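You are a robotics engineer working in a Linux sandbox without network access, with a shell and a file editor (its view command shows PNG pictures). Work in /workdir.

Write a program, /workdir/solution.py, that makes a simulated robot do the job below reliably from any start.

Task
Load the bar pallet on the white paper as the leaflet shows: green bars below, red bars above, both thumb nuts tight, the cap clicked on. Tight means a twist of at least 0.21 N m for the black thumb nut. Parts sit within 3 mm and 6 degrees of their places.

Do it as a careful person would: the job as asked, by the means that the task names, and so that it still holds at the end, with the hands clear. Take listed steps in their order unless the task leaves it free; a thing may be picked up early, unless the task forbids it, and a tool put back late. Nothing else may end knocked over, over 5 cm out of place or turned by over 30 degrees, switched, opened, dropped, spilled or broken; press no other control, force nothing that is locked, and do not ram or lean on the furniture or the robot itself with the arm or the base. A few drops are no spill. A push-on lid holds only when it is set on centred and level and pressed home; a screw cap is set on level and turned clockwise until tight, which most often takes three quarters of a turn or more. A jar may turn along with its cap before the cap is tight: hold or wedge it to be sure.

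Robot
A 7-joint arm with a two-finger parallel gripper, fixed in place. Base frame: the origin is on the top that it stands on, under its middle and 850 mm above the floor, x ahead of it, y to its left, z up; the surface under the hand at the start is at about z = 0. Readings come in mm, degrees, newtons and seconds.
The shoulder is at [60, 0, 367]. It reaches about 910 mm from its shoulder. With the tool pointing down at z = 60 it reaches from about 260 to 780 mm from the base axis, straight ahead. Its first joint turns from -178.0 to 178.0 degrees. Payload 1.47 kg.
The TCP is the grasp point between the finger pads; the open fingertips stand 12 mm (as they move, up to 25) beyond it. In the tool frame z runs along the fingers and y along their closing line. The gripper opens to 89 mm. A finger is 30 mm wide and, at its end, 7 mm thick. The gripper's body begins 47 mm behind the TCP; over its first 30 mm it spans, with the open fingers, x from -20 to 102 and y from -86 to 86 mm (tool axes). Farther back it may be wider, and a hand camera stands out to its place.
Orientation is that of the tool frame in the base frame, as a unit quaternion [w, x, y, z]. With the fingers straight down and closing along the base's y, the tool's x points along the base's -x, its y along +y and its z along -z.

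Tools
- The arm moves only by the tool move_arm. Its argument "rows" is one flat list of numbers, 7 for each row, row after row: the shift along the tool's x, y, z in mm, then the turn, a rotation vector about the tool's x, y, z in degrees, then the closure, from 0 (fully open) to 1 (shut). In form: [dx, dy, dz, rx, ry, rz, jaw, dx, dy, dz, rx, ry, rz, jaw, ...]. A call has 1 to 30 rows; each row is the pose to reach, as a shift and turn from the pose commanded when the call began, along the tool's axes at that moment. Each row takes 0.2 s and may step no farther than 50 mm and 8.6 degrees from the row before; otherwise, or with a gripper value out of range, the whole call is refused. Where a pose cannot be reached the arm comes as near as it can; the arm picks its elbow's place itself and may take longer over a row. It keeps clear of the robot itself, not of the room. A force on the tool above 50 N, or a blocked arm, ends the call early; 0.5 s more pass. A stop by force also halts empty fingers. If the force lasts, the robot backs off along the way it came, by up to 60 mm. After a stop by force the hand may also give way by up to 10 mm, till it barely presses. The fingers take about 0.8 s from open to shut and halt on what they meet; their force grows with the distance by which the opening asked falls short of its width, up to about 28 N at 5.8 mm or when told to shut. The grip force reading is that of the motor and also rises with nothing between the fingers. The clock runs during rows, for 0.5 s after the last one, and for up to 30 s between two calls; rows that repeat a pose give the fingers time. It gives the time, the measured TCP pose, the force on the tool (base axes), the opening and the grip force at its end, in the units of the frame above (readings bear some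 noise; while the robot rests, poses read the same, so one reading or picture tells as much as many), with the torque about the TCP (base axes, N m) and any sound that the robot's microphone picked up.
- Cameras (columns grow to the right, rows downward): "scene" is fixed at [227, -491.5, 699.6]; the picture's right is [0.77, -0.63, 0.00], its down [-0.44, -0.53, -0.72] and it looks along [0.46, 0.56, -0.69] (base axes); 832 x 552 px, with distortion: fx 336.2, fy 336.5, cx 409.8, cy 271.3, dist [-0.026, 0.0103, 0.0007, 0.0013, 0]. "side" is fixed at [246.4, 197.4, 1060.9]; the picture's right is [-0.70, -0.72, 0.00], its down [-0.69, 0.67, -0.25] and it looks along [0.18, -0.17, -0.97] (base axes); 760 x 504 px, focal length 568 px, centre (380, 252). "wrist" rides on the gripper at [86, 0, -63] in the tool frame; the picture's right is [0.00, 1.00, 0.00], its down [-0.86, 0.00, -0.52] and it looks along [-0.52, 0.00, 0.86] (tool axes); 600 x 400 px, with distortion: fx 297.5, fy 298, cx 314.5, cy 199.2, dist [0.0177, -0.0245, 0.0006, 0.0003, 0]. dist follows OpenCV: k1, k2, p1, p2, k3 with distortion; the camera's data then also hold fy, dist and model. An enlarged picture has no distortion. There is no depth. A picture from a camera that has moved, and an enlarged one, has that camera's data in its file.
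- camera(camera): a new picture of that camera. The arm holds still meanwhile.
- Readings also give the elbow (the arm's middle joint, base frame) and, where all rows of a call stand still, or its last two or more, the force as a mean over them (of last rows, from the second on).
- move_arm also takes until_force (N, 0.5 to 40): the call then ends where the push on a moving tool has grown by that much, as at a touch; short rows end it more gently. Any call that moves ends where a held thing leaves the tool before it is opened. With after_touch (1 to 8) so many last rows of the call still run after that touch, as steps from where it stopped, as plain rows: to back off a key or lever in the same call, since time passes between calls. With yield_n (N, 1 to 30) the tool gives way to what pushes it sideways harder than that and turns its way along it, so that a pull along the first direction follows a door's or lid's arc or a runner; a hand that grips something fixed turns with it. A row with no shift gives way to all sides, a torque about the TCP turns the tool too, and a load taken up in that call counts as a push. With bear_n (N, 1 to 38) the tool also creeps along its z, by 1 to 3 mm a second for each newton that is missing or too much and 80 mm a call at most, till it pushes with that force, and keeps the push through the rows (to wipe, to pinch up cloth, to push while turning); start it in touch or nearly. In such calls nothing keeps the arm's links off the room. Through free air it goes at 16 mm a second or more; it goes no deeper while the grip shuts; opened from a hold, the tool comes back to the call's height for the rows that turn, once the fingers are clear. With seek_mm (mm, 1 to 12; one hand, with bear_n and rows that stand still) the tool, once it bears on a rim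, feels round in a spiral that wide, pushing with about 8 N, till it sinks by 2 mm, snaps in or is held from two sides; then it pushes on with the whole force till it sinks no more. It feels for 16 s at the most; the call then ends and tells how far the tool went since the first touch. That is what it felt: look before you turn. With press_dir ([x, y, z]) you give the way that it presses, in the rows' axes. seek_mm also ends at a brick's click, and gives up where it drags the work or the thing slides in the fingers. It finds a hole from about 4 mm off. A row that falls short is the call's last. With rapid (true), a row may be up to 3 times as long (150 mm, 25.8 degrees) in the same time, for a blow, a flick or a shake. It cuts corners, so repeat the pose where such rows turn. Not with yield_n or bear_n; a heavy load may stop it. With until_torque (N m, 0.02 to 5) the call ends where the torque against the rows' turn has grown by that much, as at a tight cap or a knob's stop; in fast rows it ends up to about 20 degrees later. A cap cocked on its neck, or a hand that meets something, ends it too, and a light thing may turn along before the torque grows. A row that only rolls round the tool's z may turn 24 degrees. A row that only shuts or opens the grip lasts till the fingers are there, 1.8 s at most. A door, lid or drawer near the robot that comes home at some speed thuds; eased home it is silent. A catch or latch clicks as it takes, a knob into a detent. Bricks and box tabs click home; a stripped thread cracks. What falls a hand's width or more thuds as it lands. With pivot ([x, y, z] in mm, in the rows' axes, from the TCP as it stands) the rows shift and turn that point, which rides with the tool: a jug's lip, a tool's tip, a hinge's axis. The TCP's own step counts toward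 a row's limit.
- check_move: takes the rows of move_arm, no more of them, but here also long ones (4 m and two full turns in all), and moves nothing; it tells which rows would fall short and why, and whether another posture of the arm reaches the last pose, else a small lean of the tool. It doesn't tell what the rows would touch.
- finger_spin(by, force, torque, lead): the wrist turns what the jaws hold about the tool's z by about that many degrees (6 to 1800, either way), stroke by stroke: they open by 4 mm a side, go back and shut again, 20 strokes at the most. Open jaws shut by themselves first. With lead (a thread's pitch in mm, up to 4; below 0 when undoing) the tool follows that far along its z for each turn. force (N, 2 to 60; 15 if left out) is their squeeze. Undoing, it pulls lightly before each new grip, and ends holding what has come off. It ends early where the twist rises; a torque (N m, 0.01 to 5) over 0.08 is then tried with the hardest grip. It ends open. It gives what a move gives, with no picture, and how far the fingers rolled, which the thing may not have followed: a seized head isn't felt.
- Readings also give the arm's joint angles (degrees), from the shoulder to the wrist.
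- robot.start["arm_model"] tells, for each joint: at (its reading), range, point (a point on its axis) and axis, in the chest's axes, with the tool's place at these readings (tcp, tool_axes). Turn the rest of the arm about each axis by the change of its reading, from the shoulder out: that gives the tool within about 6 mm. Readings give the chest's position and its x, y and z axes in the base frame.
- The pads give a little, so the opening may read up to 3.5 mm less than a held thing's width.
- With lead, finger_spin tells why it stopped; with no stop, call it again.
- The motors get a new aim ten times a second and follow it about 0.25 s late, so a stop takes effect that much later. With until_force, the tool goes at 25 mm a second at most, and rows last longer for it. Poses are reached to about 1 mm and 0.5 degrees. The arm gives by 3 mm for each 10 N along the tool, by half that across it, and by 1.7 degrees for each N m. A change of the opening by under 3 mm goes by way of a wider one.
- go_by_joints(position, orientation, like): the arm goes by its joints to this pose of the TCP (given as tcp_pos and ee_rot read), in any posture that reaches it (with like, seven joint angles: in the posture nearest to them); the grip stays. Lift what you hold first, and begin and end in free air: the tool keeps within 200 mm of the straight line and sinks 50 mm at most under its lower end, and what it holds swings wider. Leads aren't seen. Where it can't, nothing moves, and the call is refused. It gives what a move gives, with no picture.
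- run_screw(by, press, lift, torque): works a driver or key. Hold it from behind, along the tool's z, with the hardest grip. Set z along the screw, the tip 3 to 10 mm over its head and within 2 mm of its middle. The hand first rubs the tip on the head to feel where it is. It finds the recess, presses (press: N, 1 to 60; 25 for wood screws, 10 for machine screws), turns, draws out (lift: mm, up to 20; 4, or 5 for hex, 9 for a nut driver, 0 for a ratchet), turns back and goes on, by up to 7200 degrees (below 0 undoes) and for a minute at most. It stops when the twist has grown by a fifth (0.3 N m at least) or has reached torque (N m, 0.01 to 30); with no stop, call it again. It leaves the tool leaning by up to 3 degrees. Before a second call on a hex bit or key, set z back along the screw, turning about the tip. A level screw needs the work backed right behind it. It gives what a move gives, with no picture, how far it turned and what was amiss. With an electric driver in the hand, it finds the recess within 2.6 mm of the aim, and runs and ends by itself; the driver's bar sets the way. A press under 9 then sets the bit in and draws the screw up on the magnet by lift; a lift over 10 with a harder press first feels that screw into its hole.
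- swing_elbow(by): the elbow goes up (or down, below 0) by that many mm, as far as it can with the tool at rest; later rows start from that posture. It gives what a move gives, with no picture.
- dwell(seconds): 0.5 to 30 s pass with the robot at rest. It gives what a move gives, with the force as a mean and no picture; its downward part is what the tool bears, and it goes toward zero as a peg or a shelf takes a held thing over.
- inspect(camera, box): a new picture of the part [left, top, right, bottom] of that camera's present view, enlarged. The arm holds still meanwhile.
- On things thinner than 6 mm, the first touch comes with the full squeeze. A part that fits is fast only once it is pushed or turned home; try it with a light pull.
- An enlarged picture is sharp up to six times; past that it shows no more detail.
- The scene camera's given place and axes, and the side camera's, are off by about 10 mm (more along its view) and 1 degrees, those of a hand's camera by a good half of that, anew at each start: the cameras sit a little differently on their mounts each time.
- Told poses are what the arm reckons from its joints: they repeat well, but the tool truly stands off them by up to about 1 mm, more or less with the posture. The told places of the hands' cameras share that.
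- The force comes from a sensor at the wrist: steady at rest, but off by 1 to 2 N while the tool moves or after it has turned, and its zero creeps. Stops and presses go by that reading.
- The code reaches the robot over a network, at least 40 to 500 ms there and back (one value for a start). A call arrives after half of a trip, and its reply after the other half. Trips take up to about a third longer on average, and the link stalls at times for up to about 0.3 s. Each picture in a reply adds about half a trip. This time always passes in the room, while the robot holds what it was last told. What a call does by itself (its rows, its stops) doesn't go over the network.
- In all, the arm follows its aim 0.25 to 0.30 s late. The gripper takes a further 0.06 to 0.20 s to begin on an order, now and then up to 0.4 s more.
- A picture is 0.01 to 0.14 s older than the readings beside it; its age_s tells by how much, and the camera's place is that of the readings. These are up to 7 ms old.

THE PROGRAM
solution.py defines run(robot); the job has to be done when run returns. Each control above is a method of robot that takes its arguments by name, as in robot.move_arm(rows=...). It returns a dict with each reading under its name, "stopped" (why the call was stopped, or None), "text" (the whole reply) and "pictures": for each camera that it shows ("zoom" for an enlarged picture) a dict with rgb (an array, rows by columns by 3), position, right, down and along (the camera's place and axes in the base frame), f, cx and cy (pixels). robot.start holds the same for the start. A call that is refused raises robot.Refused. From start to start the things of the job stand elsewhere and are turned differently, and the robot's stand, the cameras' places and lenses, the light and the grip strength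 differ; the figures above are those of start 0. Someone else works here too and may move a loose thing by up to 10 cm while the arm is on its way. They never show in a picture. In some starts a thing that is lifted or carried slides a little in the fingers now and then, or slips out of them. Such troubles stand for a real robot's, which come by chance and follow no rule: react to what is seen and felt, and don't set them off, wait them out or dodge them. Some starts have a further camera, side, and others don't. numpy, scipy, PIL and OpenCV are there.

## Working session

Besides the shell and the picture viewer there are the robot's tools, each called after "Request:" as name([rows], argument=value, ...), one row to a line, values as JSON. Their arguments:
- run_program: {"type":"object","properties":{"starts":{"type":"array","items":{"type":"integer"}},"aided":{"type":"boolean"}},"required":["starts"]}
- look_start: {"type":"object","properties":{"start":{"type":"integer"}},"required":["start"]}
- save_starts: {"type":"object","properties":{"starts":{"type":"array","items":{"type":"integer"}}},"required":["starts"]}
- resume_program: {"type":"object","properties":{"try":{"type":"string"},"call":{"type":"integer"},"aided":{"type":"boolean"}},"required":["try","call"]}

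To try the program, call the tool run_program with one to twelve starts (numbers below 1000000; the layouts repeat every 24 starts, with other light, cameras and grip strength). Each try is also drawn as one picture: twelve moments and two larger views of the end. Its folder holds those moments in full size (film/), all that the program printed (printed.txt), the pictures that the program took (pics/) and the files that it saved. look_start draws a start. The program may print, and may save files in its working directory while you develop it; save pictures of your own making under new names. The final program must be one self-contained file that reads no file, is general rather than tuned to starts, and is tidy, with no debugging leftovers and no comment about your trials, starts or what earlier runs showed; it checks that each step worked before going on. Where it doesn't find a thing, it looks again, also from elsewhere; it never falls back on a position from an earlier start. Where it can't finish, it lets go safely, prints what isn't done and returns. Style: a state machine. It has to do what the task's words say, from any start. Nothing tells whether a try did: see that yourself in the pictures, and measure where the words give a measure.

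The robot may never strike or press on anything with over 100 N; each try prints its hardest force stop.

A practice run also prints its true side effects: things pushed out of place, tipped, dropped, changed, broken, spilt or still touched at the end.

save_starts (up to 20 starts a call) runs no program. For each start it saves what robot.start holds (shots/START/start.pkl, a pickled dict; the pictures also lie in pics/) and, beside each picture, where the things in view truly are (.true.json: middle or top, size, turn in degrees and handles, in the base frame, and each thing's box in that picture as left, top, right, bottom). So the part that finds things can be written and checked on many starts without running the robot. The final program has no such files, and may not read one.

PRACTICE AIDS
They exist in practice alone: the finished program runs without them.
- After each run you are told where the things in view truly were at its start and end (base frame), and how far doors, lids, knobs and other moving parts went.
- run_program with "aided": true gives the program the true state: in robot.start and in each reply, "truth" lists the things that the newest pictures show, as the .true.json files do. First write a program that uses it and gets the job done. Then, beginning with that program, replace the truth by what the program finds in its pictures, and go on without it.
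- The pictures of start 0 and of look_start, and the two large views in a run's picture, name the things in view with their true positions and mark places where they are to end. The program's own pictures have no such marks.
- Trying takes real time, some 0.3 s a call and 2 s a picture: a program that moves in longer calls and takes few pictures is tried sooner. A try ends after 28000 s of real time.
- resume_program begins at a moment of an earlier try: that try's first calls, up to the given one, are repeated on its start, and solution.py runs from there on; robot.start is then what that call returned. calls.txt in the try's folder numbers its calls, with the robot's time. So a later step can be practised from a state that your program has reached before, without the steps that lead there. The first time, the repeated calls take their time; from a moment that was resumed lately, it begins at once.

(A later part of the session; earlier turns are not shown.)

```bash
cd /workdir && cat src/30_vision.py src/40_detect.py
```

```text
# ---------------------------------------------------------------- pictures and model fitting

class View:
    """One picture with its camera; `mount` corrects the told place of the hand camera."""

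    def __init__(self, picture, mount=None, tool=None, opening=None):
        self.rgb = cv2.GaussianBlur(np.asarray(picture["rgb"], np.float32), (0, 0), 0.6)
        self.height, self.width = self.rgb.shape[:2]
        axes = np.array([picture["right"], picture["down"], picture["along"]], float).T
        self.told = frame(picture["position"], Rotation.from_matrix(axes).as_matrix())
        self.focal = np.array([picture["f"], picture.get("fy", picture["f"])], float)
        self.centre = np.array([picture["cx"], picture["cy"]], float) - 0.5
        self.dist = np.array(picture.get("dist", np.zeros(5)), float)
        self.mount = np.eye(4) if mount is None else mount
        self.tool, self.opening = tool, opening
        self.blocked = np.zeros((self.height, self.width), np.uint8)
        if tool is not None:
            for box in finger_boxes(opening):
                self.paint(self.blocked, carry(tool, block(*box)), 1, self.focal[0] / 100)
            for points in STAND:
                self.paint(self.blocked, points, 1, 1)

    @property
    def pose(self):
        return self.told @ self.mount

    @property
    def eye(self):
        return self.pose[:3, 3]

    def project(self, points, pose=None):
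        local = carry(inverse(self.pose if pose is None else pose), points)
        depth = np.maximum(local[..., 2], 1.0)
        x, y = local[..., 0] / depth, local[..., 1] / depth
        k1, k2, p1, p2 = self.dist[:4]
        r2 = np.minimum(x * x + y * y, 2.6)
        gain = 1 + k1 * r2 + k2 * r2 * r2
        bent = np.stack([x * gain + 2 * p1 * x * y + p2 * (r2 + 2 * x * x),
                         y * gain + 2 * p2 * x * y + p1 * (r2 + 2 * y * y)], -1)
        return bent * self.focal + self.centre

    def rays(self, pixels):
        flat_xy = ((np.asarray(pixels, float).reshape(-1, 1, 2) - self.centre) / self.focal)
        xy = cv2.undistortPoints(flat_xy, np.eye(3), self.dist).reshape(-1, 2)
        return unit(np.c_[xy, np.ones(len(xy))]) @ self.pose[:3, :3].T

    def on_level(self, pixels, z):
        """Where the pixels' rays meet the level z."""
        rays = self.rays(pixels)
        return self.eye + rays * ((z - self.eye[2]) / np.minimum(rays[:, 2:], -1e-3))

    def scale(self, point):
        """Pixels per millimetre at a point."""
        return self.focal[0] / max((np.asarray(point) - self.eye) @ self.pose[:3, 2], 1.0)

    def inside(self, pixels, margin=2):
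        u, v = pixels[..., 0], pixels[..., 1]
        return (u >= margin) & (v >= margin) & (u < self.width - 1 - margin) & (v < self.height - 1 - margin)

    def lookup(self, image, pixels):
        u = np.clip(np.round(pixels[..., 0]).astype(int), 0, self.width - 1)
        v = np.clip(np.round(pixels[..., 1]).astype(int), 0, self.height - 1)
        return image[v, u]

    def sees(self, points, margin=2):
        pixels = self.project(points)
        return self.inside(pixels, margin) & (self.lookup(self.blocked, pixels) == 0)

    def paint(self, image, corners, value, grow):
        """Fill the outline of a convex solid, grown by so many pixels."""
        corners = corners[(corners - self.eye) @ self.pose[:3, 2] > 10]
        if len(corners) < 3:
            return
        hull = cv2.convexHull(np.clip(self.project(corners), -9000, 9000).round().astype(np.int32))
        cv2.fillConvexPoly(image, hull, value)
        cv2.polylines(image, [hull], True, value, max(1, int(2 * grow)))

    def heights(self, cover):
        """For each pixel, the height under which things are hidden by fingers or by `cover`."""
        image = np.full(self.blocked.shape, -99, np.float32)
        for corners in sorted(cover, key=lambda c: c[:, 2].max()):
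            self.paint(image, corners, float(corners[:, 2].max()) - 3, 2)
        image[self.blocked > 0] = 9999
        return image


def cue(rgb, name):
    """How strongly colours show a part's look, from about 0 to 1."""
    r, g, b = rgb[..., 0], rgb[..., 1], rgb[..., 2]
    top = np.maximum(np.maximum(r, g), b) + 12
    if name == "red":
        return (r - np.maximum(g, b) - 0.8 * np.maximum(g - b, 0)) / top
    if name == "green":
        return (g - np.maximum(r, 0.85 * b)) / top
    if name == "blue":
        return (b - np.maximum(r, 0.8 * g)) / top
    if name == "yellow":
        return (np.minimum(g, 1.1 * r) - b - 0.6 * np.maximum(0.75 * r - g, 0)) / top
    return 1 - np.log(top / 12) / 3


def outline(shape, pose, view, heights, spacing=4.0):
    """Visible points of a shape's edges: points (own frame), pixels, outward normals, cues."""
    points, ahead, cues = [], [], []
    for corners, name in shape.solids:
        pixels = np.clip(view.project(carry(pose, corners)), -9000, 9000)
        order = cv2.convexHull(pixels.astype(np.float32), returnPoints=False).ravel()
        order = np.r_[order, order[0]]
        along = np.r_[0, np.cumsum(np.linalg.norm(np.diff(pixels[order], axis=0), axis=1))]
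        marks = np.arange(spacing / 2, along[-1], max(spacing, along[-1] / 260))
        side = np.searchsorted(along, marks, "right") - 1
        a, b = corners[order[side]], corners[order[side + 1]]
        spot = a + (b - a) * ((marks - along[side]) / np.diff(along)[side])[:, None]
        points.append(spot)
        ahead.append(spot + 0.1 * unit(b - a))
        cues += [name] * len(spot)
    eye = carry(inverse(pose), view.eye)
    for ends, normals in shape.creases:
        if (normals @ unit(eye - ends.mean(0))).min() > 0.06:
            length = np.linalg.norm(np.diff(view.project(carry(pose, ends)), axis=0))
            spot = np.linspace(*ends, int(np.clip(length / spacing, 1, 90)) + 2)[1:-1]
            points.append(spot)
            ahead.append(spot + 0.1 * unit(ends[1] - ends[0]))
            cues += ["any"] * len(spot)
    for middle, normal, radius in shape.rims:
        if unit(eye - middle) @ normal < 0.3:
            continue
        a = unit(np.cross(normal, (0.6, 0.7, 0.3)))
        b = np.cross(a, normal)
        count = int(np.clip(9 * radius * view.scale(carry(pose, middle)) / spacing, 12, 48))
        angle = np.arange(count)[:, None] * 2 * np.pi / count
        spot = middle + radius * (np.cos(angle) * a + np.sin(angle) * b)
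        points.append(spot)
        ahead.append(spot + 0.1 * (np.cos(angle) * b - np.sin(angle) * a))
        cues += ["hole"] * count
    points, ahead = np.vstack(points), np.vstack(ahead)
    pixels = view.project(carry(pose, points))
    tangents = unit(view.project(carry(pose, ahead)) - pixels)
    keep = view.inside(pixels, 3) & (view.lookup(heights, pixels) < carry(pose, points)[:, 2])
    return points[keep], pixels[keep], tangents[keep] @ np.array([[0, -1], [1, 0]]), np.array(cues)[keep]


def find_edges(view, pixels, normals, cues, reach):
    """Offset along each normal to the likeliest edge, and how clear that edge is (0 to 1)."""
    steps = np.arange(-reach - 2.5, reach + 2.51, 0.5)
    line = pixels[:, None] + steps[:, None] * normals[:, None]
    across = (normals @ np.array([[0, 1], [-1, 0]]))[:, None]
    profile = sum(cv2.remap(view.rgb, (line + k * across).astype(np.float32), None, cv2.INTER_LINEAR,
                            borderMode=cv2.BORDER_REPLICATE) for k in (-1, 0, 1)) / 3
    slope = np.linalg.norm(profile[:, 5:-3] - profile[:, 3:-5], axis=2)
    before, after = profile[:, :-8], profile[:, 8:]
    gate = np.ones_like(slope)
    for name in set(cues) - {"any"}:
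        rows = cues == name
        drop = cue(before[rows], name) - cue(after[rows], name)
        gate[rows] = np.clip(drop / (0.1 if name in ("hole", "dark") else 0.2), 0, 1)
    middle = slope[:, 1:-1]
    peak = (middle >= slope[:, :-2]) & (middle > slope[:, 2:])
    offsets = steps[5:-5]
    clear = peak * gate[:, 1:-1] * middle / (middle + 12) * (middle > 3)
    best = np.argmax(clear * np.exp(-0.5 * (offsets / (1.2 * reach)) ** 2), axis=1)
    rows = np.arange(len(best))
    a, b, c = (slope[rows, best + k] for k in range(3))
    fine = 0.25 * (a - c) / np.minimum(a - 2 * b + c, -1e-6)
    return offsets[best] + np.clip(fine, -0.25, 0.25), clear[rows, best]


def nudged(pose, change, axes):
    """A pose shifted along, and turned about, the given axes through its own origin."""
    return frame(pose[:3, 3] + axes @ change[:3], turn(axes @ change[3:6]) @ pose[:3, :3])


def match_edges(shape, pose, view, heights, reach):
    """Pair a shape's outline with edges: misses (pixels), clearness, span and how the misses move."""
    points, pixels, normals, cues = outline(shape, pose, view, heights)
    if len(points) < 8:
        return None
    span = float(np.clip(np.ceil(max(reach, 0.6) * view.scale(pose[:3, 3])), 2, 60))
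    offsets, clear = find_edges(view, pixels, normals, cues, span)
    world = carry(pose, points)
    pull = np.stack([((view.project(world + 0.05 * axis) - pixels) * normals).sum(1) / 0.05 for axis in np.eye(3)], 1)
    return offsets, clear, span, world, pull


def fit_together(parts, views, slack, reach, axes=np.eye(3), cover=(), mount_slack=None):
    """Fit parts to the edges in the views, setting each one's pose and its share of outline on an edge.

    `slack` is how far a pose may be off (mm and degrees, along `axes`) and `reach` how far to look
    for edges at first (mm). With `mount_slack` the hand camera's mount is fitted as well.
    """
    spread = np.maximum(np.r_[np.tile(slack, len(parts)), np.zeros(6) if mount_slack is None else mount_slack], 1e-4)
    state = np.zeros(len(spread))
    first, mount = [part.pose for part in parts], views[0].mount
    first_mount = mount.copy()
    heights = [view.heights(cover) for view in views]
    for narrowing in (1, 1, 0.6, 0.35, 0.2, 0.1, 0):
        found, owners, leeway = [], [], []
        for k, part in enumerate(parts):
            part.share = part.agreed = 0.0
            for view, hidden in zip(views, heights):
                match = match_edges(SHAPE[part.kind], part.pose, view, hidden, narrowing * reach)
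                if match is None:
                    continue
                offsets, clear, span, world, pull = match
                slopes = np.zeros((len(offsets), len(state)))
                slopes[:, 6 * k:6 * k + 6] = np.c_[pull @ axes, np.radians(np.cross(world - part.middle, pull)) @ axes]
                slopes[:, -6:] = -np.c_[pull @ view.pose[:3, :3],
                                        np.radians(np.cross(world - view.eye, pull)) @ view.pose[:3, :3]]
                found.append((slopes, offsets, clear, np.full(len(clear), span / 4)))
                owners.append(k)
                leeway.append(max(1.0, 0.45 * view.scale(part.middle)))
        if not found:
            return
        slopes, offsets, clear, width = (np.concatenate(column) for column in zip(*found))
        step = np.zeros(len(state))
        for soft in (4, 2, 1, 1, 1):
            weight = clear / (1 + ((slopes @ step - offsets) / (soft * width)) ** 2) ** 2 / (1 + width ** 2)
            normal = slopes.T @ (slopes * weight[:, None]) + np.diag(spread ** -2.0)
            step = np.linalg.solve(normal, slopes.T @ (weight * offsets) - state / spread ** 2)
        state = state + step
        shares = [((np.abs(slopes @ step - offsets) < pixels) & (clear > 0.2)).sum() / max(len(clear), 20)
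                  for (slopes, offsets, clear, _), pixels in zip(found, leeway)]
        for k, part in enumerate(parts):
            part.pose = nudged(first[k], state[6 * k:6 * k + 6], axes)
            own = [share for share, owner in zip(shares, owners) if owner == k] or [0.0]
            part.share, part.agreed = max(own), np.mean(own)
        if mount_slack is not None:
            mount[:] = first_mount @ frame(state[-6:-3], turn(state[-3:]))


def fit(kind, pose, views, slack, reach, axes=np.eye(3), cover=()):
    part = Part(kind, pose)
    fit_together([part], views, slack, reach, axes, cover)
    return part

# ---------------------------------------------------------------- finding parts

CELL = 2.0
REST_HEIGHT = {"green": 14.5, "red": 14.5, "divider": 20.0, "strap": 20.0, "nut": 10.0, "cap": 11.0, "pallet": 0.0}


class Overhead:
    """A picture redrawn from above on one level, as far as the arm reaches."""

    def __init__(self, view, level):
        self.view, self.level = view, level
        border = np.mgrid[0:view.width:9j, 0:view.height:9j].reshape(2, -1).T
        spots = np.clip(view.on_level(border, level)[:, :2], (-200, -900), (960, 900))
        self.low = spots.min(0)
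        x, y = (np.arange(a, b + CELL, CELL) for a, b in zip(self.low, spots.max(0)))
        grid = np.stack([*np.meshgrid(x, y), np.full((len(y), len(x)), level)], -1)
        self.pixels = view.project(grid)
        self.known = (view.inside(self.pixels) & (view.lookup(view.blocked, self.pixels) == 0)
                      & ((grid - view.eye) @ view.pose[:3, 2] > 30))
        blur = 0.4 * CELL * view.scale(view.on_level([view.centre], level)[0])
        rgb = cv2.GaussianBlur(view.rgb, (0, 0), blur) if blur > 0.6 else view.rgb
        self.rgb = cv2.remap(rgb, self.pixels.astype(np.float32), None, cv2.INTER_LINEAR)

    def place(self, column, row):
        return np.array([*(self.low + CELL * np.array([column, row])), self.level])

    def stencil(self, kind, yaw, spot, border):
        """Weights that average inside a part's outline, and in a border round it."""
        corners = carry(flat(0, 0, 0, yaw), SHAPE[kind].corners)
        slant = (spot - self.view.eye)[:2] / (self.view.eye[2] - self.level)
        shadow = (corners[:, :2] + (corners[:, 2:] - corners[:, 2].mean()) * slant) / CELL
        half = int(np.abs(shadow).max() + border / CELL + 3)
        inner = np.zeros((2 * half + 1,) * 2, np.uint8)
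        cv2.fillConvexPoly(inner, cv2.convexHull((16 * (shadow + half)).astype(np.int32)), 1, shift=4)
        away = cv2.distanceTransform(1 - inner, cv2.DIST_L2, 3) * CELL
        ring = (away > 2) & (away <= 2 + border)
        return (inner / inner.sum()).astype(np.float32), (ring / ring.sum()).astype(np.float32)

    def matches(self, kind, look, least, yaws, border=6):
        """Poses where `look` (0 to 1) fills a part's outline and stops there, best first."""
        look = np.where(self.known, look, 0).astype(np.float32)
        unknown = (~self.known).astype(np.float32)
        area = 4 * HALF[kind][0] * HALF[kind][1] / CELL ** 2
        pad, found = int(HALF[kind][0] / CELL) + 8, []
        _, _, stats, middles = cv2.connectedComponentsWithStats((look > 0.5).astype(np.uint8))
        for (left, top, width, height, size), middle in zip(stats[1:], middles[1:]):
            if size < 0.3 * area:
                continue
            window = np.s_[max(top - pad, 0):top + height + pad, max(left - pad, 0):left + width + pad]
            scores = []
            for yaw in yaws:
                inner, ring = self.stencil(kind, yaw, self.place(*middle), border)
                scores.append(cv2.filter2D(look[window] + 0.4 * unknown[window], -1, inner - ring))
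            best, which = np.max(scores, 0), np.argmax(scores, 0)
            peak = (best >= cv2.dilate(best, np.ones((9, 9)))) & (best > least)
            for row, column in np.argwhere(peak):
                spot = self.place(column + window[1].start, row + window[0].start)
                found.append((best[row, column], flat(*spot[:2], REST_HEIGHT[kind], yaws[which[row, column]])))
        poses = []
        for _, pose in sorted(found, key=lambda match: -match[0]):
            if not any(overlap(kind, pose, other) for other in poses):
                poses.append(pose)
        return poses


@functools.lru_cache(maxsize=3)
def overhead(view, level):
    return Overhead(view, level)


def overlap(kind, a, b):
    """Whether two poses of a kind of part claim the same room."""
    return bool((np.abs(carry(inverse(a), b[:3, 3])[:2]) < 1.6 * np.array(HALF[kind][:2])).all())


def ramp(value, low, high):
    return np.clip((value - low) / (high - low), 0, 1)


def darkness(chart, width):
    """How much darker each place is than what lies round it, for things up to a width."""
    light = np.log(chart.rgb.max(2) + 8)
    cells = int(width / CELL) | 1
    brush = cv2.getStructuringElement(cv2.MORPH_ELLIPSE if cells < 40 else cv2.MORPH_RECT, (cells, cells))
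    return cv2.morphologyEx(np.where(chart.known, light, 0), cv2.MORPH_CLOSE, brush) - light


def guess_plates(view, kind):
    """Poses where five dark spots stand like the pallet's pins."""
    chart = overhead(view, REST_HEIGHT[kind] + 4)
    holes = cv2.morphologyEx(np.where(chart.known, darkness(chart, 18), 0), cv2.MORPH_OPEN, np.ones((2, 2)))
    holes = cv2.GaussianBlur(holes, (0, 0), 1.3)
    around = cv2.medianBlur(np.clip(chart.rgb[::2, ::2], 0, 255).astype(np.uint8), 7).astype(np.float32)
    yellow = cue(around, "yellow")
    suits = yellow > 0.3 if kind == "divider" else (yellow < 0.25) & (np.ptp(around, axis=2) < 0.35 * around.max(2))
    spots = np.argwhere((holes >= cv2.dilate(holes, np.ones((7, 7)))) & (holes > 0.1))
    spots = spots[suits[spots[:, 0] // 2, spots[:, 1] // 2]]
    spots = spots[np.argsort(-holes[tuple(spots.T)])[:400]] @ (1j, 1)
    pattern = np.array([x + 1j * y for x, y, _ in PINS]) / CELL
    way = (spots[None] - spots[:, None]) / (pattern[4] - pattern[0])
    first, last = np.nonzero(np.abs(np.abs(way) - 1) < 0.05)
    places = spots[first, None] + way[first, last, None] * (pattern - pattern[0])
    misses = np.abs(places[:, 1:4, None] - spots).min(2, initial=99).max(1) * CELL
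    poses = []
    for k in np.argsort(misses)[:8]:
        middle = places[k, 0] - way[first[k], last[k]] * pattern[0]
        pose = flat(*chart.place(middle.real, middle.imag)[:2], REST_HEIGHT[kind],
                    np.angle(way[first[k], last[k]], deg=True))
        if misses[k] < 4.5 and not any(overlap(kind, pose, other) for other in poses):
            poses.append(pose)
    return poses


def guess(view, kind):
    """Likely poses of a kind of part in a picture."""
    if kind in PLATES:
        return guess_plates(view, kind)
    chart = overhead(view, REST_HEIGHT[kind] if kind in BARS else 9.0)
    if kind in BARS:
        return chart.matches(kind, ramp(cue(chart.rgb, kind), 0.08, 0.2), 0.5, np.arange(0, 180, 6))
    if kind == "cap":
        return chart.matches(kind, ramp(cue(chart.rgb, "blue"), 0.12, 0.28), 0.45, [0])
    if kind == "nut":
        grey = ramp(np.ptp(chart.rgb, axis=2), 45, 25)
        return chart.matches(kind, grey * ramp(darkness(chart, 56), 0.2, 0.55), 0.45, [0], 5)
    loaded = np.max([cue(chart.rgb, name) for name in ("red", "green", "yellow")], 0)
    look = np.maximum(ramp(darkness(chart, 170), 0.5, 0.9), 0.45 * ramp(loaded, 0.2, 0.3))
    return chart.matches(kind, look, 0.45, np.arange(0, 180, 5), 12)[:3]


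def colours_at(view, pose, points):
    """Colours of the visible ones among points of a part."""
    world = carry(pose, points)
    return view.lookup(view.rgb, view.project(world)[view.sees(world)])


def hole_contrast(view, pose, middle, radius):
    """How far the colour inside a hole's rim differs from that round it."""
    inside, around = (colours_at(view, pose, drum(*middle[:2], [(r * radius, middle[2]) for r in radii], 10))
                      for radii in ((0.3, 0.65), (1.45, 1.75)))
    if min(len(inside), len(around)) < 8:
        return 0.0
    around = np.median(around, 0)
    return float(np.median(np.linalg.norm(inside - around, axis=1)) / (np.linalg.norm(around) + 20))


def half_turn(pose):
    return pose @ flat(0, 0, 0, 180)


def right_way_round(part, views, slack, cover=()):
    """Of a bar or the pallet, whose outlines look the same from both ends, the end that the holes or pins show."""
    if part.kind not in BARS + ("pallet",):
        return part
    both = [fit(part.kind, pose, views, slack, 2.5, cover=cover) for pose in (part.pose, half_turn(part.pose))]
    if part.kind == "pallet":
        return max(both, key=lambda p: p.agreed)
    return max(both, key=lambda p: sum(hole_contrast(view, p.pose, (BAR_HOLE, 0, 12.5), 5.4) for view in views))


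def fit_level(kind, pose, views, cover=()):
    slack = (8, 8, 0.5, 0.2, 0.2, 5) if kind == "pallet" else (6, 6, 2.5, 0.7, 0.7, 0.1 if kind in ROUND else 5)
    return right_way_round(fit(kind, pose, views, slack, 7, cover=cover), views, slack, cover)


def fit_askew(part, views, cover=()):
    """The part, or a better fit in which it leans on something or lies on top of it."""
    kind, sight = part.kind, unit(views[0].eye - part.middle)
    level = flat(*part.middle, yaw_of(part.pose) if kind not in ROUND else 0)
    if kind in ROUND:
        tilts = [(2, tilt * heading(yaw)) for tilt in (14, 36, 90) for yaw in range(0, 360, 45)] + [(0, (180, 0, 0))]
    else:
        tilts = [(lift + abs(pitch), (roll, pitch, 0)) for lift in (0, 12, 26, 44)
                 for roll, pitch in ((0, 0), (0, 13), (0, -13), (20, 0), (-20, 0))]
    slack = (6, 6, 4 if kind in ROUND else 8, 8, 8, 5)
    starts = [part.pose] + [shifted(level @ frame(rotation=turn(tilt)), sight * lift / sight[2]) for lift, tilt in tilts]
    best = max((fit(kind, pose, views, slack, 5, cover=cover) for pose in starts), key=lambda p: p.agreed)
    if best.agreed < part.agreed + 0.08:
        return part
    return right_way_round(best, views, slack, cover)


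def detect(view, kinds, cover=()):
    return [fit_level(kind, pose, [view], cover) for kind in kinds for pose in guess(view, kind)[:7]]


def plain_ground(view, cover):
    """A function that tells for points how far the nearest edge or unseen place on the table is."""
    chart = Overhead(view, 0.0)
    light = cv2.GaussianBlur(np.log(chart.rgb + 16), (0, 0), 1.0)
    edges = cv2.morphologyEx(light, cv2.MORPH_GRADIENT, np.ones((3, 3))).max(2) > 0.11
    hidden = view.lookup(view.heights(cover), chart.pixels) > 0
    room = CELL * cv2.distanceTransform(np.pad(chart.known & ~edges & ~hidden, 1).astype(np.uint8), cv2.DIST_L2, 3)

    def room_at(points):
        cells = np.clip(((points[..., :2] - chart.low) / CELL + 1.5).astype(int), 0, np.array(room.shape[::-1]) - 1)
        return room[cells[..., 1], cells[..., 0]]

    return room_at
```

```bash
cd /workdir && cat src/50_arm.py src/60_plan.py
```

```text
# ---------------------------------------------------------------- the arm

class Chain:
    """The arm's kinematics, from the model that the robot tells."""

    def __init__(self, start):
        model, chest = start["arm_model"], np.array(start["chest position"], float)
        self.zero = np.array(model["at"], float)
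        self.limits = np.array(model["range"], float) + (4, -4)
        self.limits[3] = (26, 178)
        self.points = np.array(model["point"], float) + chest
        self.axes = unit(np.array(model["axis"], float))
        self.tool = frame(model["tcp"] + chest, Rotation.from_matrix(np.array(model["tool_axes"]).T).as_matrix())
        self.shoulder = self.points[0]

    def forward(self, joints):
        """Tool pose, and a point on each joint's axis with that axis."""
        rotation, shift, points, axes = np.eye(3), np.zeros(3), [], []
        for point, axis, angle in zip(self.points, self.axes, joints - self.zero):
            points.append(rotation @ point + shift)
            axes.append(rotation @ axis)
            rotation = rotation @ turn(axis * angle)
            shift = points[-1] - rotation @ point
        return frame(shift, rotation) @ self.tool, np.array(points), np.array(axes)

    def solve(self, goal, like, weights=(0.05, 0.05, 1, 0.05, 0.3, 0.05, 0.02)):
        """Joint angles for a tool pose, in a posture near `like`; None if there are none."""
        joints = np.clip(like, *self.limits.T)
        for count in range(45):
            pose, points, axes = self.forward(joints)
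            miss = np.r_[(goal[:3, 3] - pose[:3, 3]) / 300, np.radians(turn_of(goal[:3, :3] @ pose[:3, :3].T))]
            if count > 12 and np.linalg.norm(miss) < 3e-4:
                return joints
            slopes = np.vstack([np.cross(axes, pose[:3, 3] - points).T / 300, axes.T])
            pull = np.square(weights) * (3e-3 if count < 12 else 0.0)
            stiff = pull + (2e-3 if count < 12 else 2e-4)
            for _ in range(3):
                step = np.degrees(np.linalg.solve(slopes.T @ slopes + np.diag(stiff),
                                                  slopes.T @ miss + pull * np.radians(like - joints)))
                stuck = ((joints <= self.limits[:, 0]) & (step < -1e-3)) | ((joints >= self.limits[:, 1]) & (step > 1e-3))
                if not stuck.any():
                    break
                stiff = stiff + 1e4 * stuck
            joints = np.clip(joints + step * min(1, 25 / max(np.abs(step).max(), 1e-9)), *self.limits.T)
        return None

    def radius(self, point):
        return gap(point, self.shoulder)

    def bearing(self, point):
        return np.degrees(np.arctan2(*(point - self.shoulder)[1::-1]))

    def within(self, point, near, far):
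        """The nearest point in a ring round the base."""
        ring = self.shoulder + np.clip(self.radius(point), near, far) * heading(self.bearing(point))
        return np.array([ring[0], ring[1], point[2]])

    def posture(self, goal):
        """Joint angles for a tool pose with the elbow up and near the line to the hand, or None."""
        wrist = goal[:3, 3] - 270 * goal[:3, 2]
        radius = self.radius(wrist)
        lean, bend = (np.interp(radius, (200, 700), ends) for ends in ((5, 55), (155, 60)))
        for swing in (0, 25) if 190 < radius < 240 else (0,):
            like = np.array([self.bearing(wrist), lean, swing, bend, swing, 35, 0])
            like[6] = wrap(yaw_of(self.forward(like)[0]) - yaw_of(goal))
            joints = self.solve(goal, like)
            if joints is not None:
                points = self.forward(joints)[1] - self.shoulder
                swung = abs(points[3] @ unit(np.cross(points[4], UP)))
                if swung < 150 and np.hypot(*points[4, :2]) > 138 and abs(joints[4]) < 80:
                    return joints
        return None

    def legs(self, start, end, depth=3):
        """Postures to pass through so that the tool keeps near the straight line, but off the base."""
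        a, b = self.forward(start)[0], self.forward(end)[0]
        least = min(self.radius(a), self.radius(b), 330)

        def on_line(share):
            return self.within(a[:3, 3] + share * (b[:3, 3] - a[:3, 3]), least, np.inf)

        strays = False
        for share in (0.25, 0.5, 0.75):
            pose = self.forward(start + share * (end - start))[0]
            off = pose[:3, 3] - on_line(share)
            lean = np.linalg.norm(pose[:3, 2] - (a[:3, 2] + share * (b[:3, 2] - a[:3, 2])))
            strays |= np.linalg.norm(off) > 45 or off[2] < -10 or lean > 0.17
        if depth and strays:
            like = (start + end) / 2
            pose = self.forward(like)[0]
            level = turn(np.degrees(np.cross(pose[:3, 2], unit(a[:3, 2] + b[:3, 2])))) @ pose[:3, :3]
            middle = self.solve(frame(on_line(0.5), level), like, np.ones(7))
            if middle is not None:
                return self.legs(start, middle, depth - 1) + self.legs(middle, end, depth - 1)
        return [end]


class Arm:
    """The robot's calls, in base-frame poses. `aim` is the pose that it was last told."""

    def __init__(self, robot):
        self.robot, self.reading = robot, robot.start
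        self.chain = Chain(robot.start)
        self.aim = self.pose
        self.closure = 0.0
        self.mount = np.eye(4)
        self.heard = ""

    @property
    def pose(self):
        w, x, y, z = self.reading["ee_rot"]
        return frame(self.reading["tcp_pos"], Rotation.from_quat([x, y, z, w]).as_matrix())

    @property
    def joints(self):
        return np.array(self.reading["joint angles"], float)

    @property
    def opening(self):
        return self.reading["opening"]

    @property
    def force(self):
        return np.array(self.reading["force"], float)

    def call(self, name, **arguments):
        self.reading = getattr(self.robot, name)(**arguments)
        self.heard += " " + str(self.reading.get("heard", ""))
        return self.reading["stopped"]

    def rows(self, goal, step=35.0, swing=7.0):
        change = inverse(self.aim) @ goal
        whole = np.r_[change[:3, 3], turn_of(change)]
        count = int(max(1, np.ceil(np.linalg.norm(whole[:3]) / step), np.ceil(np.linalg.norm(whole[3:]) / swing)))
        return [[*(whole * k / count), self.closure] for k in range(1, count + 1)]

    def move(self, goal, step=35.0, swing=7.0, **guard):
        """Move straight to a pose; returns whether the move ran to its end."""
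        while True:
            rows = self.rows(goal, step, swing)
            begin, last = self.aim, np.array(rows[:30][-1])
            stopped = self.call("move_arm", rows=[float(v) for row in rows[:30] for v in row], **guard)
            self.aim = begin @ frame(last[:3], turn(last[3:6]))
            if stopped and "row's line" in stopped:
                way = self.aim[:3, 3] - begin[:3, 3]
                share = np.clip((self.pose[:3, 3] - begin[:3, 3]) @ way / max(way @ way, 1e-6), 0, 1)
                self.aim = begin @ frame(share * last[:3], turn(share * last[3:6]))
            elif stopped or np.linalg.norm(self.aim[:3, 3] - self.pose[:3, 3]) > 6:
                self.aim = self.pose
                return False
            if stopped or len(rows) <= 30:
                return not stopped

    def shift(self, by, **how):
        return self.move(shifted(self.aim, by), **how)

    def can_move(self, goal):
        reply = self.robot.check_move(rows=[float(v) for row in self.rows(goal, 45.0, 8.0)[:30] for v in row])
        return "fall short" not in reply["text"] or str(reply.get("would fall short")).startswith("no")

    def travel(self, goal, joints):
        """Go by the joints through free air; returns whether the arm got there."""
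        legs = self.chain.legs(self.joints, joints)
        for leg in legs:
            pose = goal if leg is legs[-1] else self.chain.forward(leg)[0]
            x, y, z, w = Rotation.from_matrix(pose[:3, :3]).as_quat()
            try:
                stopped = self.call("go_by_joints", position=pose[:3, 3].tolist(), orientation=[w, x, y, z],
                                    like=leg.tolist())
            except self.robot.Refused:
                if leg is legs[-1]:
                    return False
                continue
            self.aim = self.pose if stopped else pose
            if stopped:
                return False
        return True

    def feel_in(self, force, width):
        """Press down and feel round for a hole."""
        down = -self.aim[2, :3]
        self.call("move_arm", rows=[0, 0, 0, 0, 0, 0, self.closure] * 5, bear_n=force, seek_mm=width,
                  press_dir=down.tolist())
        self.aim = self.pose

    def set_opening(self, opening):
        """The opening that the fingers take during the next move."""
        self.closure = float(np.clip(1 - opening / FULL_OPENING, 0, 1))

    def grip(self, opening):
        self.set_opening(opening)
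        self.call("move_arm", rows=[0, 0, 0, 0, 0, 0, self.closure])

    def look(self, box=None):
        """A picture of the hand camera, or an enlarged part of it."""
        if box is None:
            self.call("dwell", seconds=0.5)
            picture = self.robot.camera(camera="wrist")["pictures"]["wrist"]
        else:
            picture = self.robot.inspect(camera="wrist", box=[int(v) for v in box])["pictures"]["zoom"]
        return View(picture, self.mount, self.pose, self.opening)

    def zoom(self, view, point, size):
        """Enlarge so many millimetres round a point of the view just taken."""
        half = np.clip(size * view.scale(point) / 2, 34, view.height / 2) * np.array([view.width / view.height, 1])
        middle = np.clip(view.project(point), half, (view.width, view.height) - half)
        return self.look(np.r_[middle - half, middle + half].round())

    def fixed_views(self):
        names = [name for name in self.robot.start["pictures"] if name != "wrist"]
        return [View(self.robot.camera(camera=name)["pictures"][name]) for name in names]

# ---------------------------------------------------------------- the work area and grasps

CRUISE = 165.0
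# Per kind: width, opening to pick, opening to let go, height of the fingertips and the lowest they may go
# (in the part's frame).
GRIP = {"green": (25, 38, 32, 0.5, -8), "red": (25, 38, 32, 0.5, -8), "divider": (50, 64, 58, -3.5, -5),
        "strap": (50, 64, 58, -3.5, -5), "nut": (32, 45, 41, -1, -6), "cap": (20, 33, 28, 0, -7)}
REGRIP_COST = 7.0  # of putting a part down to grip it anew
BULK = np.array([(104, 0, -66), (-68, 0, -110), (0, 62, -70), (0, -62, -70), (44, 0, -260), (-44, 0, -260)])


class Bench:
    """What is known of the work area."""

    def __init__(self, chain):
        self.chain = chain
        self.loose, self.pallet = [], None
        self.seated = []  # (kind, pin)
        self.area = chain.shoulder[None, :2].astype(np.float32)
        self.stations = []

    def widen(self, part):
        """Count the room above a part to the area in which the hand may work."""
        self.area = cv2.convexHull(np.vstack([self.area, part.corners[:, :2]]).astype(np.float32))[:, 0]

    def beyond(self, point):
        """How far a point lies outside the area."""
        return -cv2.pointPolygonTest(self.area, (float(point[0]), float(point[1])), True)

    def open_air(self, point):
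        """The nearest place in which the hand, with all that it holds, can be turned freely."""
        a, b = self.stations[0], self.stations[-1]
        way = (b - a) * (1, 1, 0)
        spine = a + way * np.clip((point - a) @ way / max(way @ way, 1.0), 0, 1)
        aside = (point - spine) * (1, 1, 0)
        point = point - aside + unit(aside) * min(np.linalg.norm(aside), 100)
        return self.chain.within(point, 290, 640)

    def seat(self, kind, pin):
        level = next(level for name, level, _ in LEAFLET if name == kind)
        return self.pallet.pose @ seat_on_pallet(kind, level, pin)

    def stack(self):
        return [Part(kind, self.seat(kind, pin)) for kind, pin in self.seated]

    def cover(self):
        return [part.corners for part in self.stack()]

    def in_stack(self, part):
        """Whether a sighting is only that of something already seated."""
        if part.kind == "pallet":
            return False
        return any(kind == part.kind and gap(self.seat(kind, pin), part.pose) < (20 if kind in ROUND else 45)
                   and (kind in ROUND or abs(self.seat(kind, pin)[:3, 0] @ part.pose[:3, 0]) > 0.98)
                   for kind, pin in self.seated)

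    def way_out(self, part):
        """The shift, away from the base, that brings a part out from under the robot's plate."""
        away = heading(self.chain.bearing(part.middle))
        for distance in range(0, 160, 10):
            points = (part.points + distance * away)[:, :2]
            if not ((points > PLATE[0, :2] - 10) & (points < PLATE[1, :2] + 10)).all(1).any():
                break
        return distance * away

    def next_step(self):
        """The kind of part that the leaflet asks for next and the pins still free for it."""
        for kind, _, pins in LEAFLET:
            free = [pin for pin in pins if (kind, pin) not in self.seated]
            if free:
                return kind, free
        return None, []

    def obstacles(self, but=None):
        parts = [part for part in [self.pallet] + self.loose + self.stack() if part and part is not but]
        return np.vstack(STAND + [part.points for part in parts])

    def risk(self, tools, opening, points):
        """A cost for passing through tool poses; infinite where the hand doesn't fit or reach."""
        out = max(self.beyond(point) for tool in tools for point in carry(tool, BULK))
        room = min(hand_clearance(pose, opening, points) for pose in along(tools)) if out < 100 else 0
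        cost = max(out - 45, 0) / 12 + max(5 - room, 0) / 2
        for tool in tools:
            joints = self.chain.posture(tool) if room > 1.2 else None
            if joints is None:
                return np.inf
            cost += max(abs(joints[4]) - 12, 0) / 25 + max(joints[3] - 175, 0) / 8
        return cost

    def placing(self, kind, held, pins, points, enough=0.3):
        """The cheapest (cost, pin, tool pose) that sets a held part on the pallet."""
        if kind in PLATES:
            points = points[points[:, 2] > self.seat(kind, pins[0])[2, 3] - 2]
        options = []
        for pin in pins:
            for spin in range(0, 360, 30) if kind in ROUND else (0,):
                tool = self.seat(kind, pin) @ flat(0, 0, 0, spin) @ inverse(held)
                wrung = abs(wrap(self.chain.bearing(tool[:3, 3]) - yaw_of(tool)))
                options.append((max(wrung - 150, 0) / 10 + wrung / (120 if kind in ROUND else 900), pin, tool))
        best = (np.inf, None, None)
        for cost, pin, tool in sorted(options, key=lambda option: option[0]):
            if cost + enough >= best[0]:
                break
            cost += self.risk([tool, hover_over(tool, kind, held)], GRIP[kind][2], points)
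            if cost < best[0]:
                best = (cost, pin, tool)
        return best

    def plan(self, part, hand, barred, beat=np.inf):
        """The cheapest (cost, grasp) for a part. One that can't go straight on to a pin costs more."""
        kind, pins = part.kind, self.next_step()[1]
        points, everything = self.obstacles(part), self.obstacles()
        best = (beat, None)
        for cost, grasp in grasps(part):
            if cost + 0.2 >= best[0]:
                break
            tool = part.pose @ grasp
            hover = backed_off(tool)
            cost += 0 if alike(hover, hand, 25, 12) else 0.4
            cost += 0 if square(kind, grasp) else REGRIP_COST
            if (cost >= best[0] or any(alike(tool, other, 12, 7) for other in barred)
                    or hand_lowest(tool, GRIP[kind][0])[1] < part.corners[:, 2].min() + 10):
                continue
            cost += self.risk([tool, hover], GRIP[kind][1], points)
            if cost < best[0] and square(kind, grasp):
                cost += min(self.placing(kind, inverse(grasp), pins, everything)[0], REGRIP_COST)
            if cost < best[0]:
                best = (cost, grasp)
        return best

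    def resting_places(self, kind, held, room_at):
        """Tool poses that put a held part down level on free ground in easy reach, best first."""
        points = self.obstacles()
        length, width, height = HALF[kind]
        spine = np.outer(np.linspace(-1, 1, 9), (length - width, 0, 0))
        options = []
        for radius, bearing, spin in itertools.product(range(310, 620, 20), range(-120, 121, 4), (0, 90, 180, 270)):
            spot = self.chain.shoulder + radius * heading(bearing)
            pose = flat(spot[0], spot[1], height, bearing + spin)
            room = room_at(carry(pose, spine)).min() - width
            if room > 8 and self.beyond(spot) < 0:
                options.append((max(25 - room, 0) / 5 + abs(radius - 430) / 80, pose))
        for _, pose in sorted(options, key=lambda option: option[0])[:150]:
            tool = pose @ inverse(held)
            nearest = (np.abs(carry(inverse(pose), points))[:, :2] - (length, width)).max(1).min()
            if nearest > 18 and self.risk([tool, backed_off(tool)], GRIP[kind][1], points) < 1.5:
                yield tool


def along(tools, spacing=14):
    """Poses on the straight ways between tool poses."""
    poses = [tools[0]]
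    for a, b in zip(tools, tools[1:]):
        count = int(np.linalg.norm(b[:3, 3] - a[:3, 3]) / spacing) + 1
        poses += [shifted(a, (b[:3, 3] - a[:3, 3]) * k / count) for k in range(1, count + 1)]
    return poses


def backed_off(tool):
    """A tool pose drawn back along the fingers up to the cruising height."""
    return tool @ frame((0, 0, min((CRUISE - tool[2, 3]) / tool[2, 2], -60)))


def hover_over(tool, kind, held):
    """A tool pose raised till the held part is clear above the pins."""
    lowest = Part(kind, tool @ held).corners[:, 2].min()
    return shifted(tool, UP * (PINS[0][2] + (30 if kind in ROUND else 16) - lowest))


def square(kind, grasp):
    """Whether a part held like this can be put on a pin without a new grip."""
    lean = 180 - tilt_of(grasp)
    return abs(grasp[2, 1]) < 0.07 and lean < (3.5 if kind in ROUND else 32)


@functools.lru_cache(maxsize=None)
def ways_to_grip(kind):
    """Tool poses in the part's frame, and what each costs wherever the part lies."""
    width, opening, _, tip, lowest = GRIP[kind]
    if kind in BARS:
        options = itertools.product((0, 180), (0, 8, -8, 16, -16, 24, -24, 34, -34), (0, 10, -10, 18, -18),
                                    (14, 22, 0, 36, -20, -36))
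    elif kind in PLATES:
        options = itertools.product((0, 180), (0, 7, -7, 14, -14, 21, -21, 28, -28), (0,), range(-40, 41, 10))
    else:
        options = itertools.product(range(0, 360, 15), (0, 10, -10, 20, -20, 32, -32, 44, -44), (0,), (0,))
    poses, costs = [], []
    for spin, pitch, roll, offset in options:
        rotation = hand_down((0, 0, 0), spin)[:3, :3] @ turn((0, pitch, 0)) @ turn((roll, 0, 0))
        sag = 15 * abs(rotation[2, 0]) + (opening / 2 + 7) * abs(rotation[2, 1])
        poses.append(frame((offset, 0, max(tip, lowest + sag)), rotation) @ frame((0, 0, -tip_reach(width))))
        costs.append(abs(pitch) / 16 + abs(roll) / 3 + abs(offset - (BAR_HOLE if kind in BARS else 0)) / 14)
    return np.array(poses), np.array(costs)


def grasps(part):
    """(cost, tool pose in the part's frame), cheapest first, with the fingertips above what the part lies on."""
    width, opening = GRIP[part.kind][:2]
    poses, costs = ways_to_grip(part.kind)
    tools = part.pose @ poses
    tips = tools[:, 2] @ (0, 0, tip_reach(width), 1) - np.abs(tools[:, 2, :2]) @ (15, opening / 2 + 7)
    short = np.maximum(part.corners[:, 2].min() + (-1.5 if part.kind in PLATES else 1) - tips, 0)
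    lean = np.degrees(np.arccos(np.clip(-tools[:, 2, 2], -1, 1)))
    costs = costs + lean / 16 + 8 * np.abs(tools[:, 2, 1]) + short
    for k in np.argsort(costs):
        if lean[k] < 48 and short[k] < 5:
            yield costs[k], inverse(part.pose) @ shifted(tools[k], UP * short[k])
```

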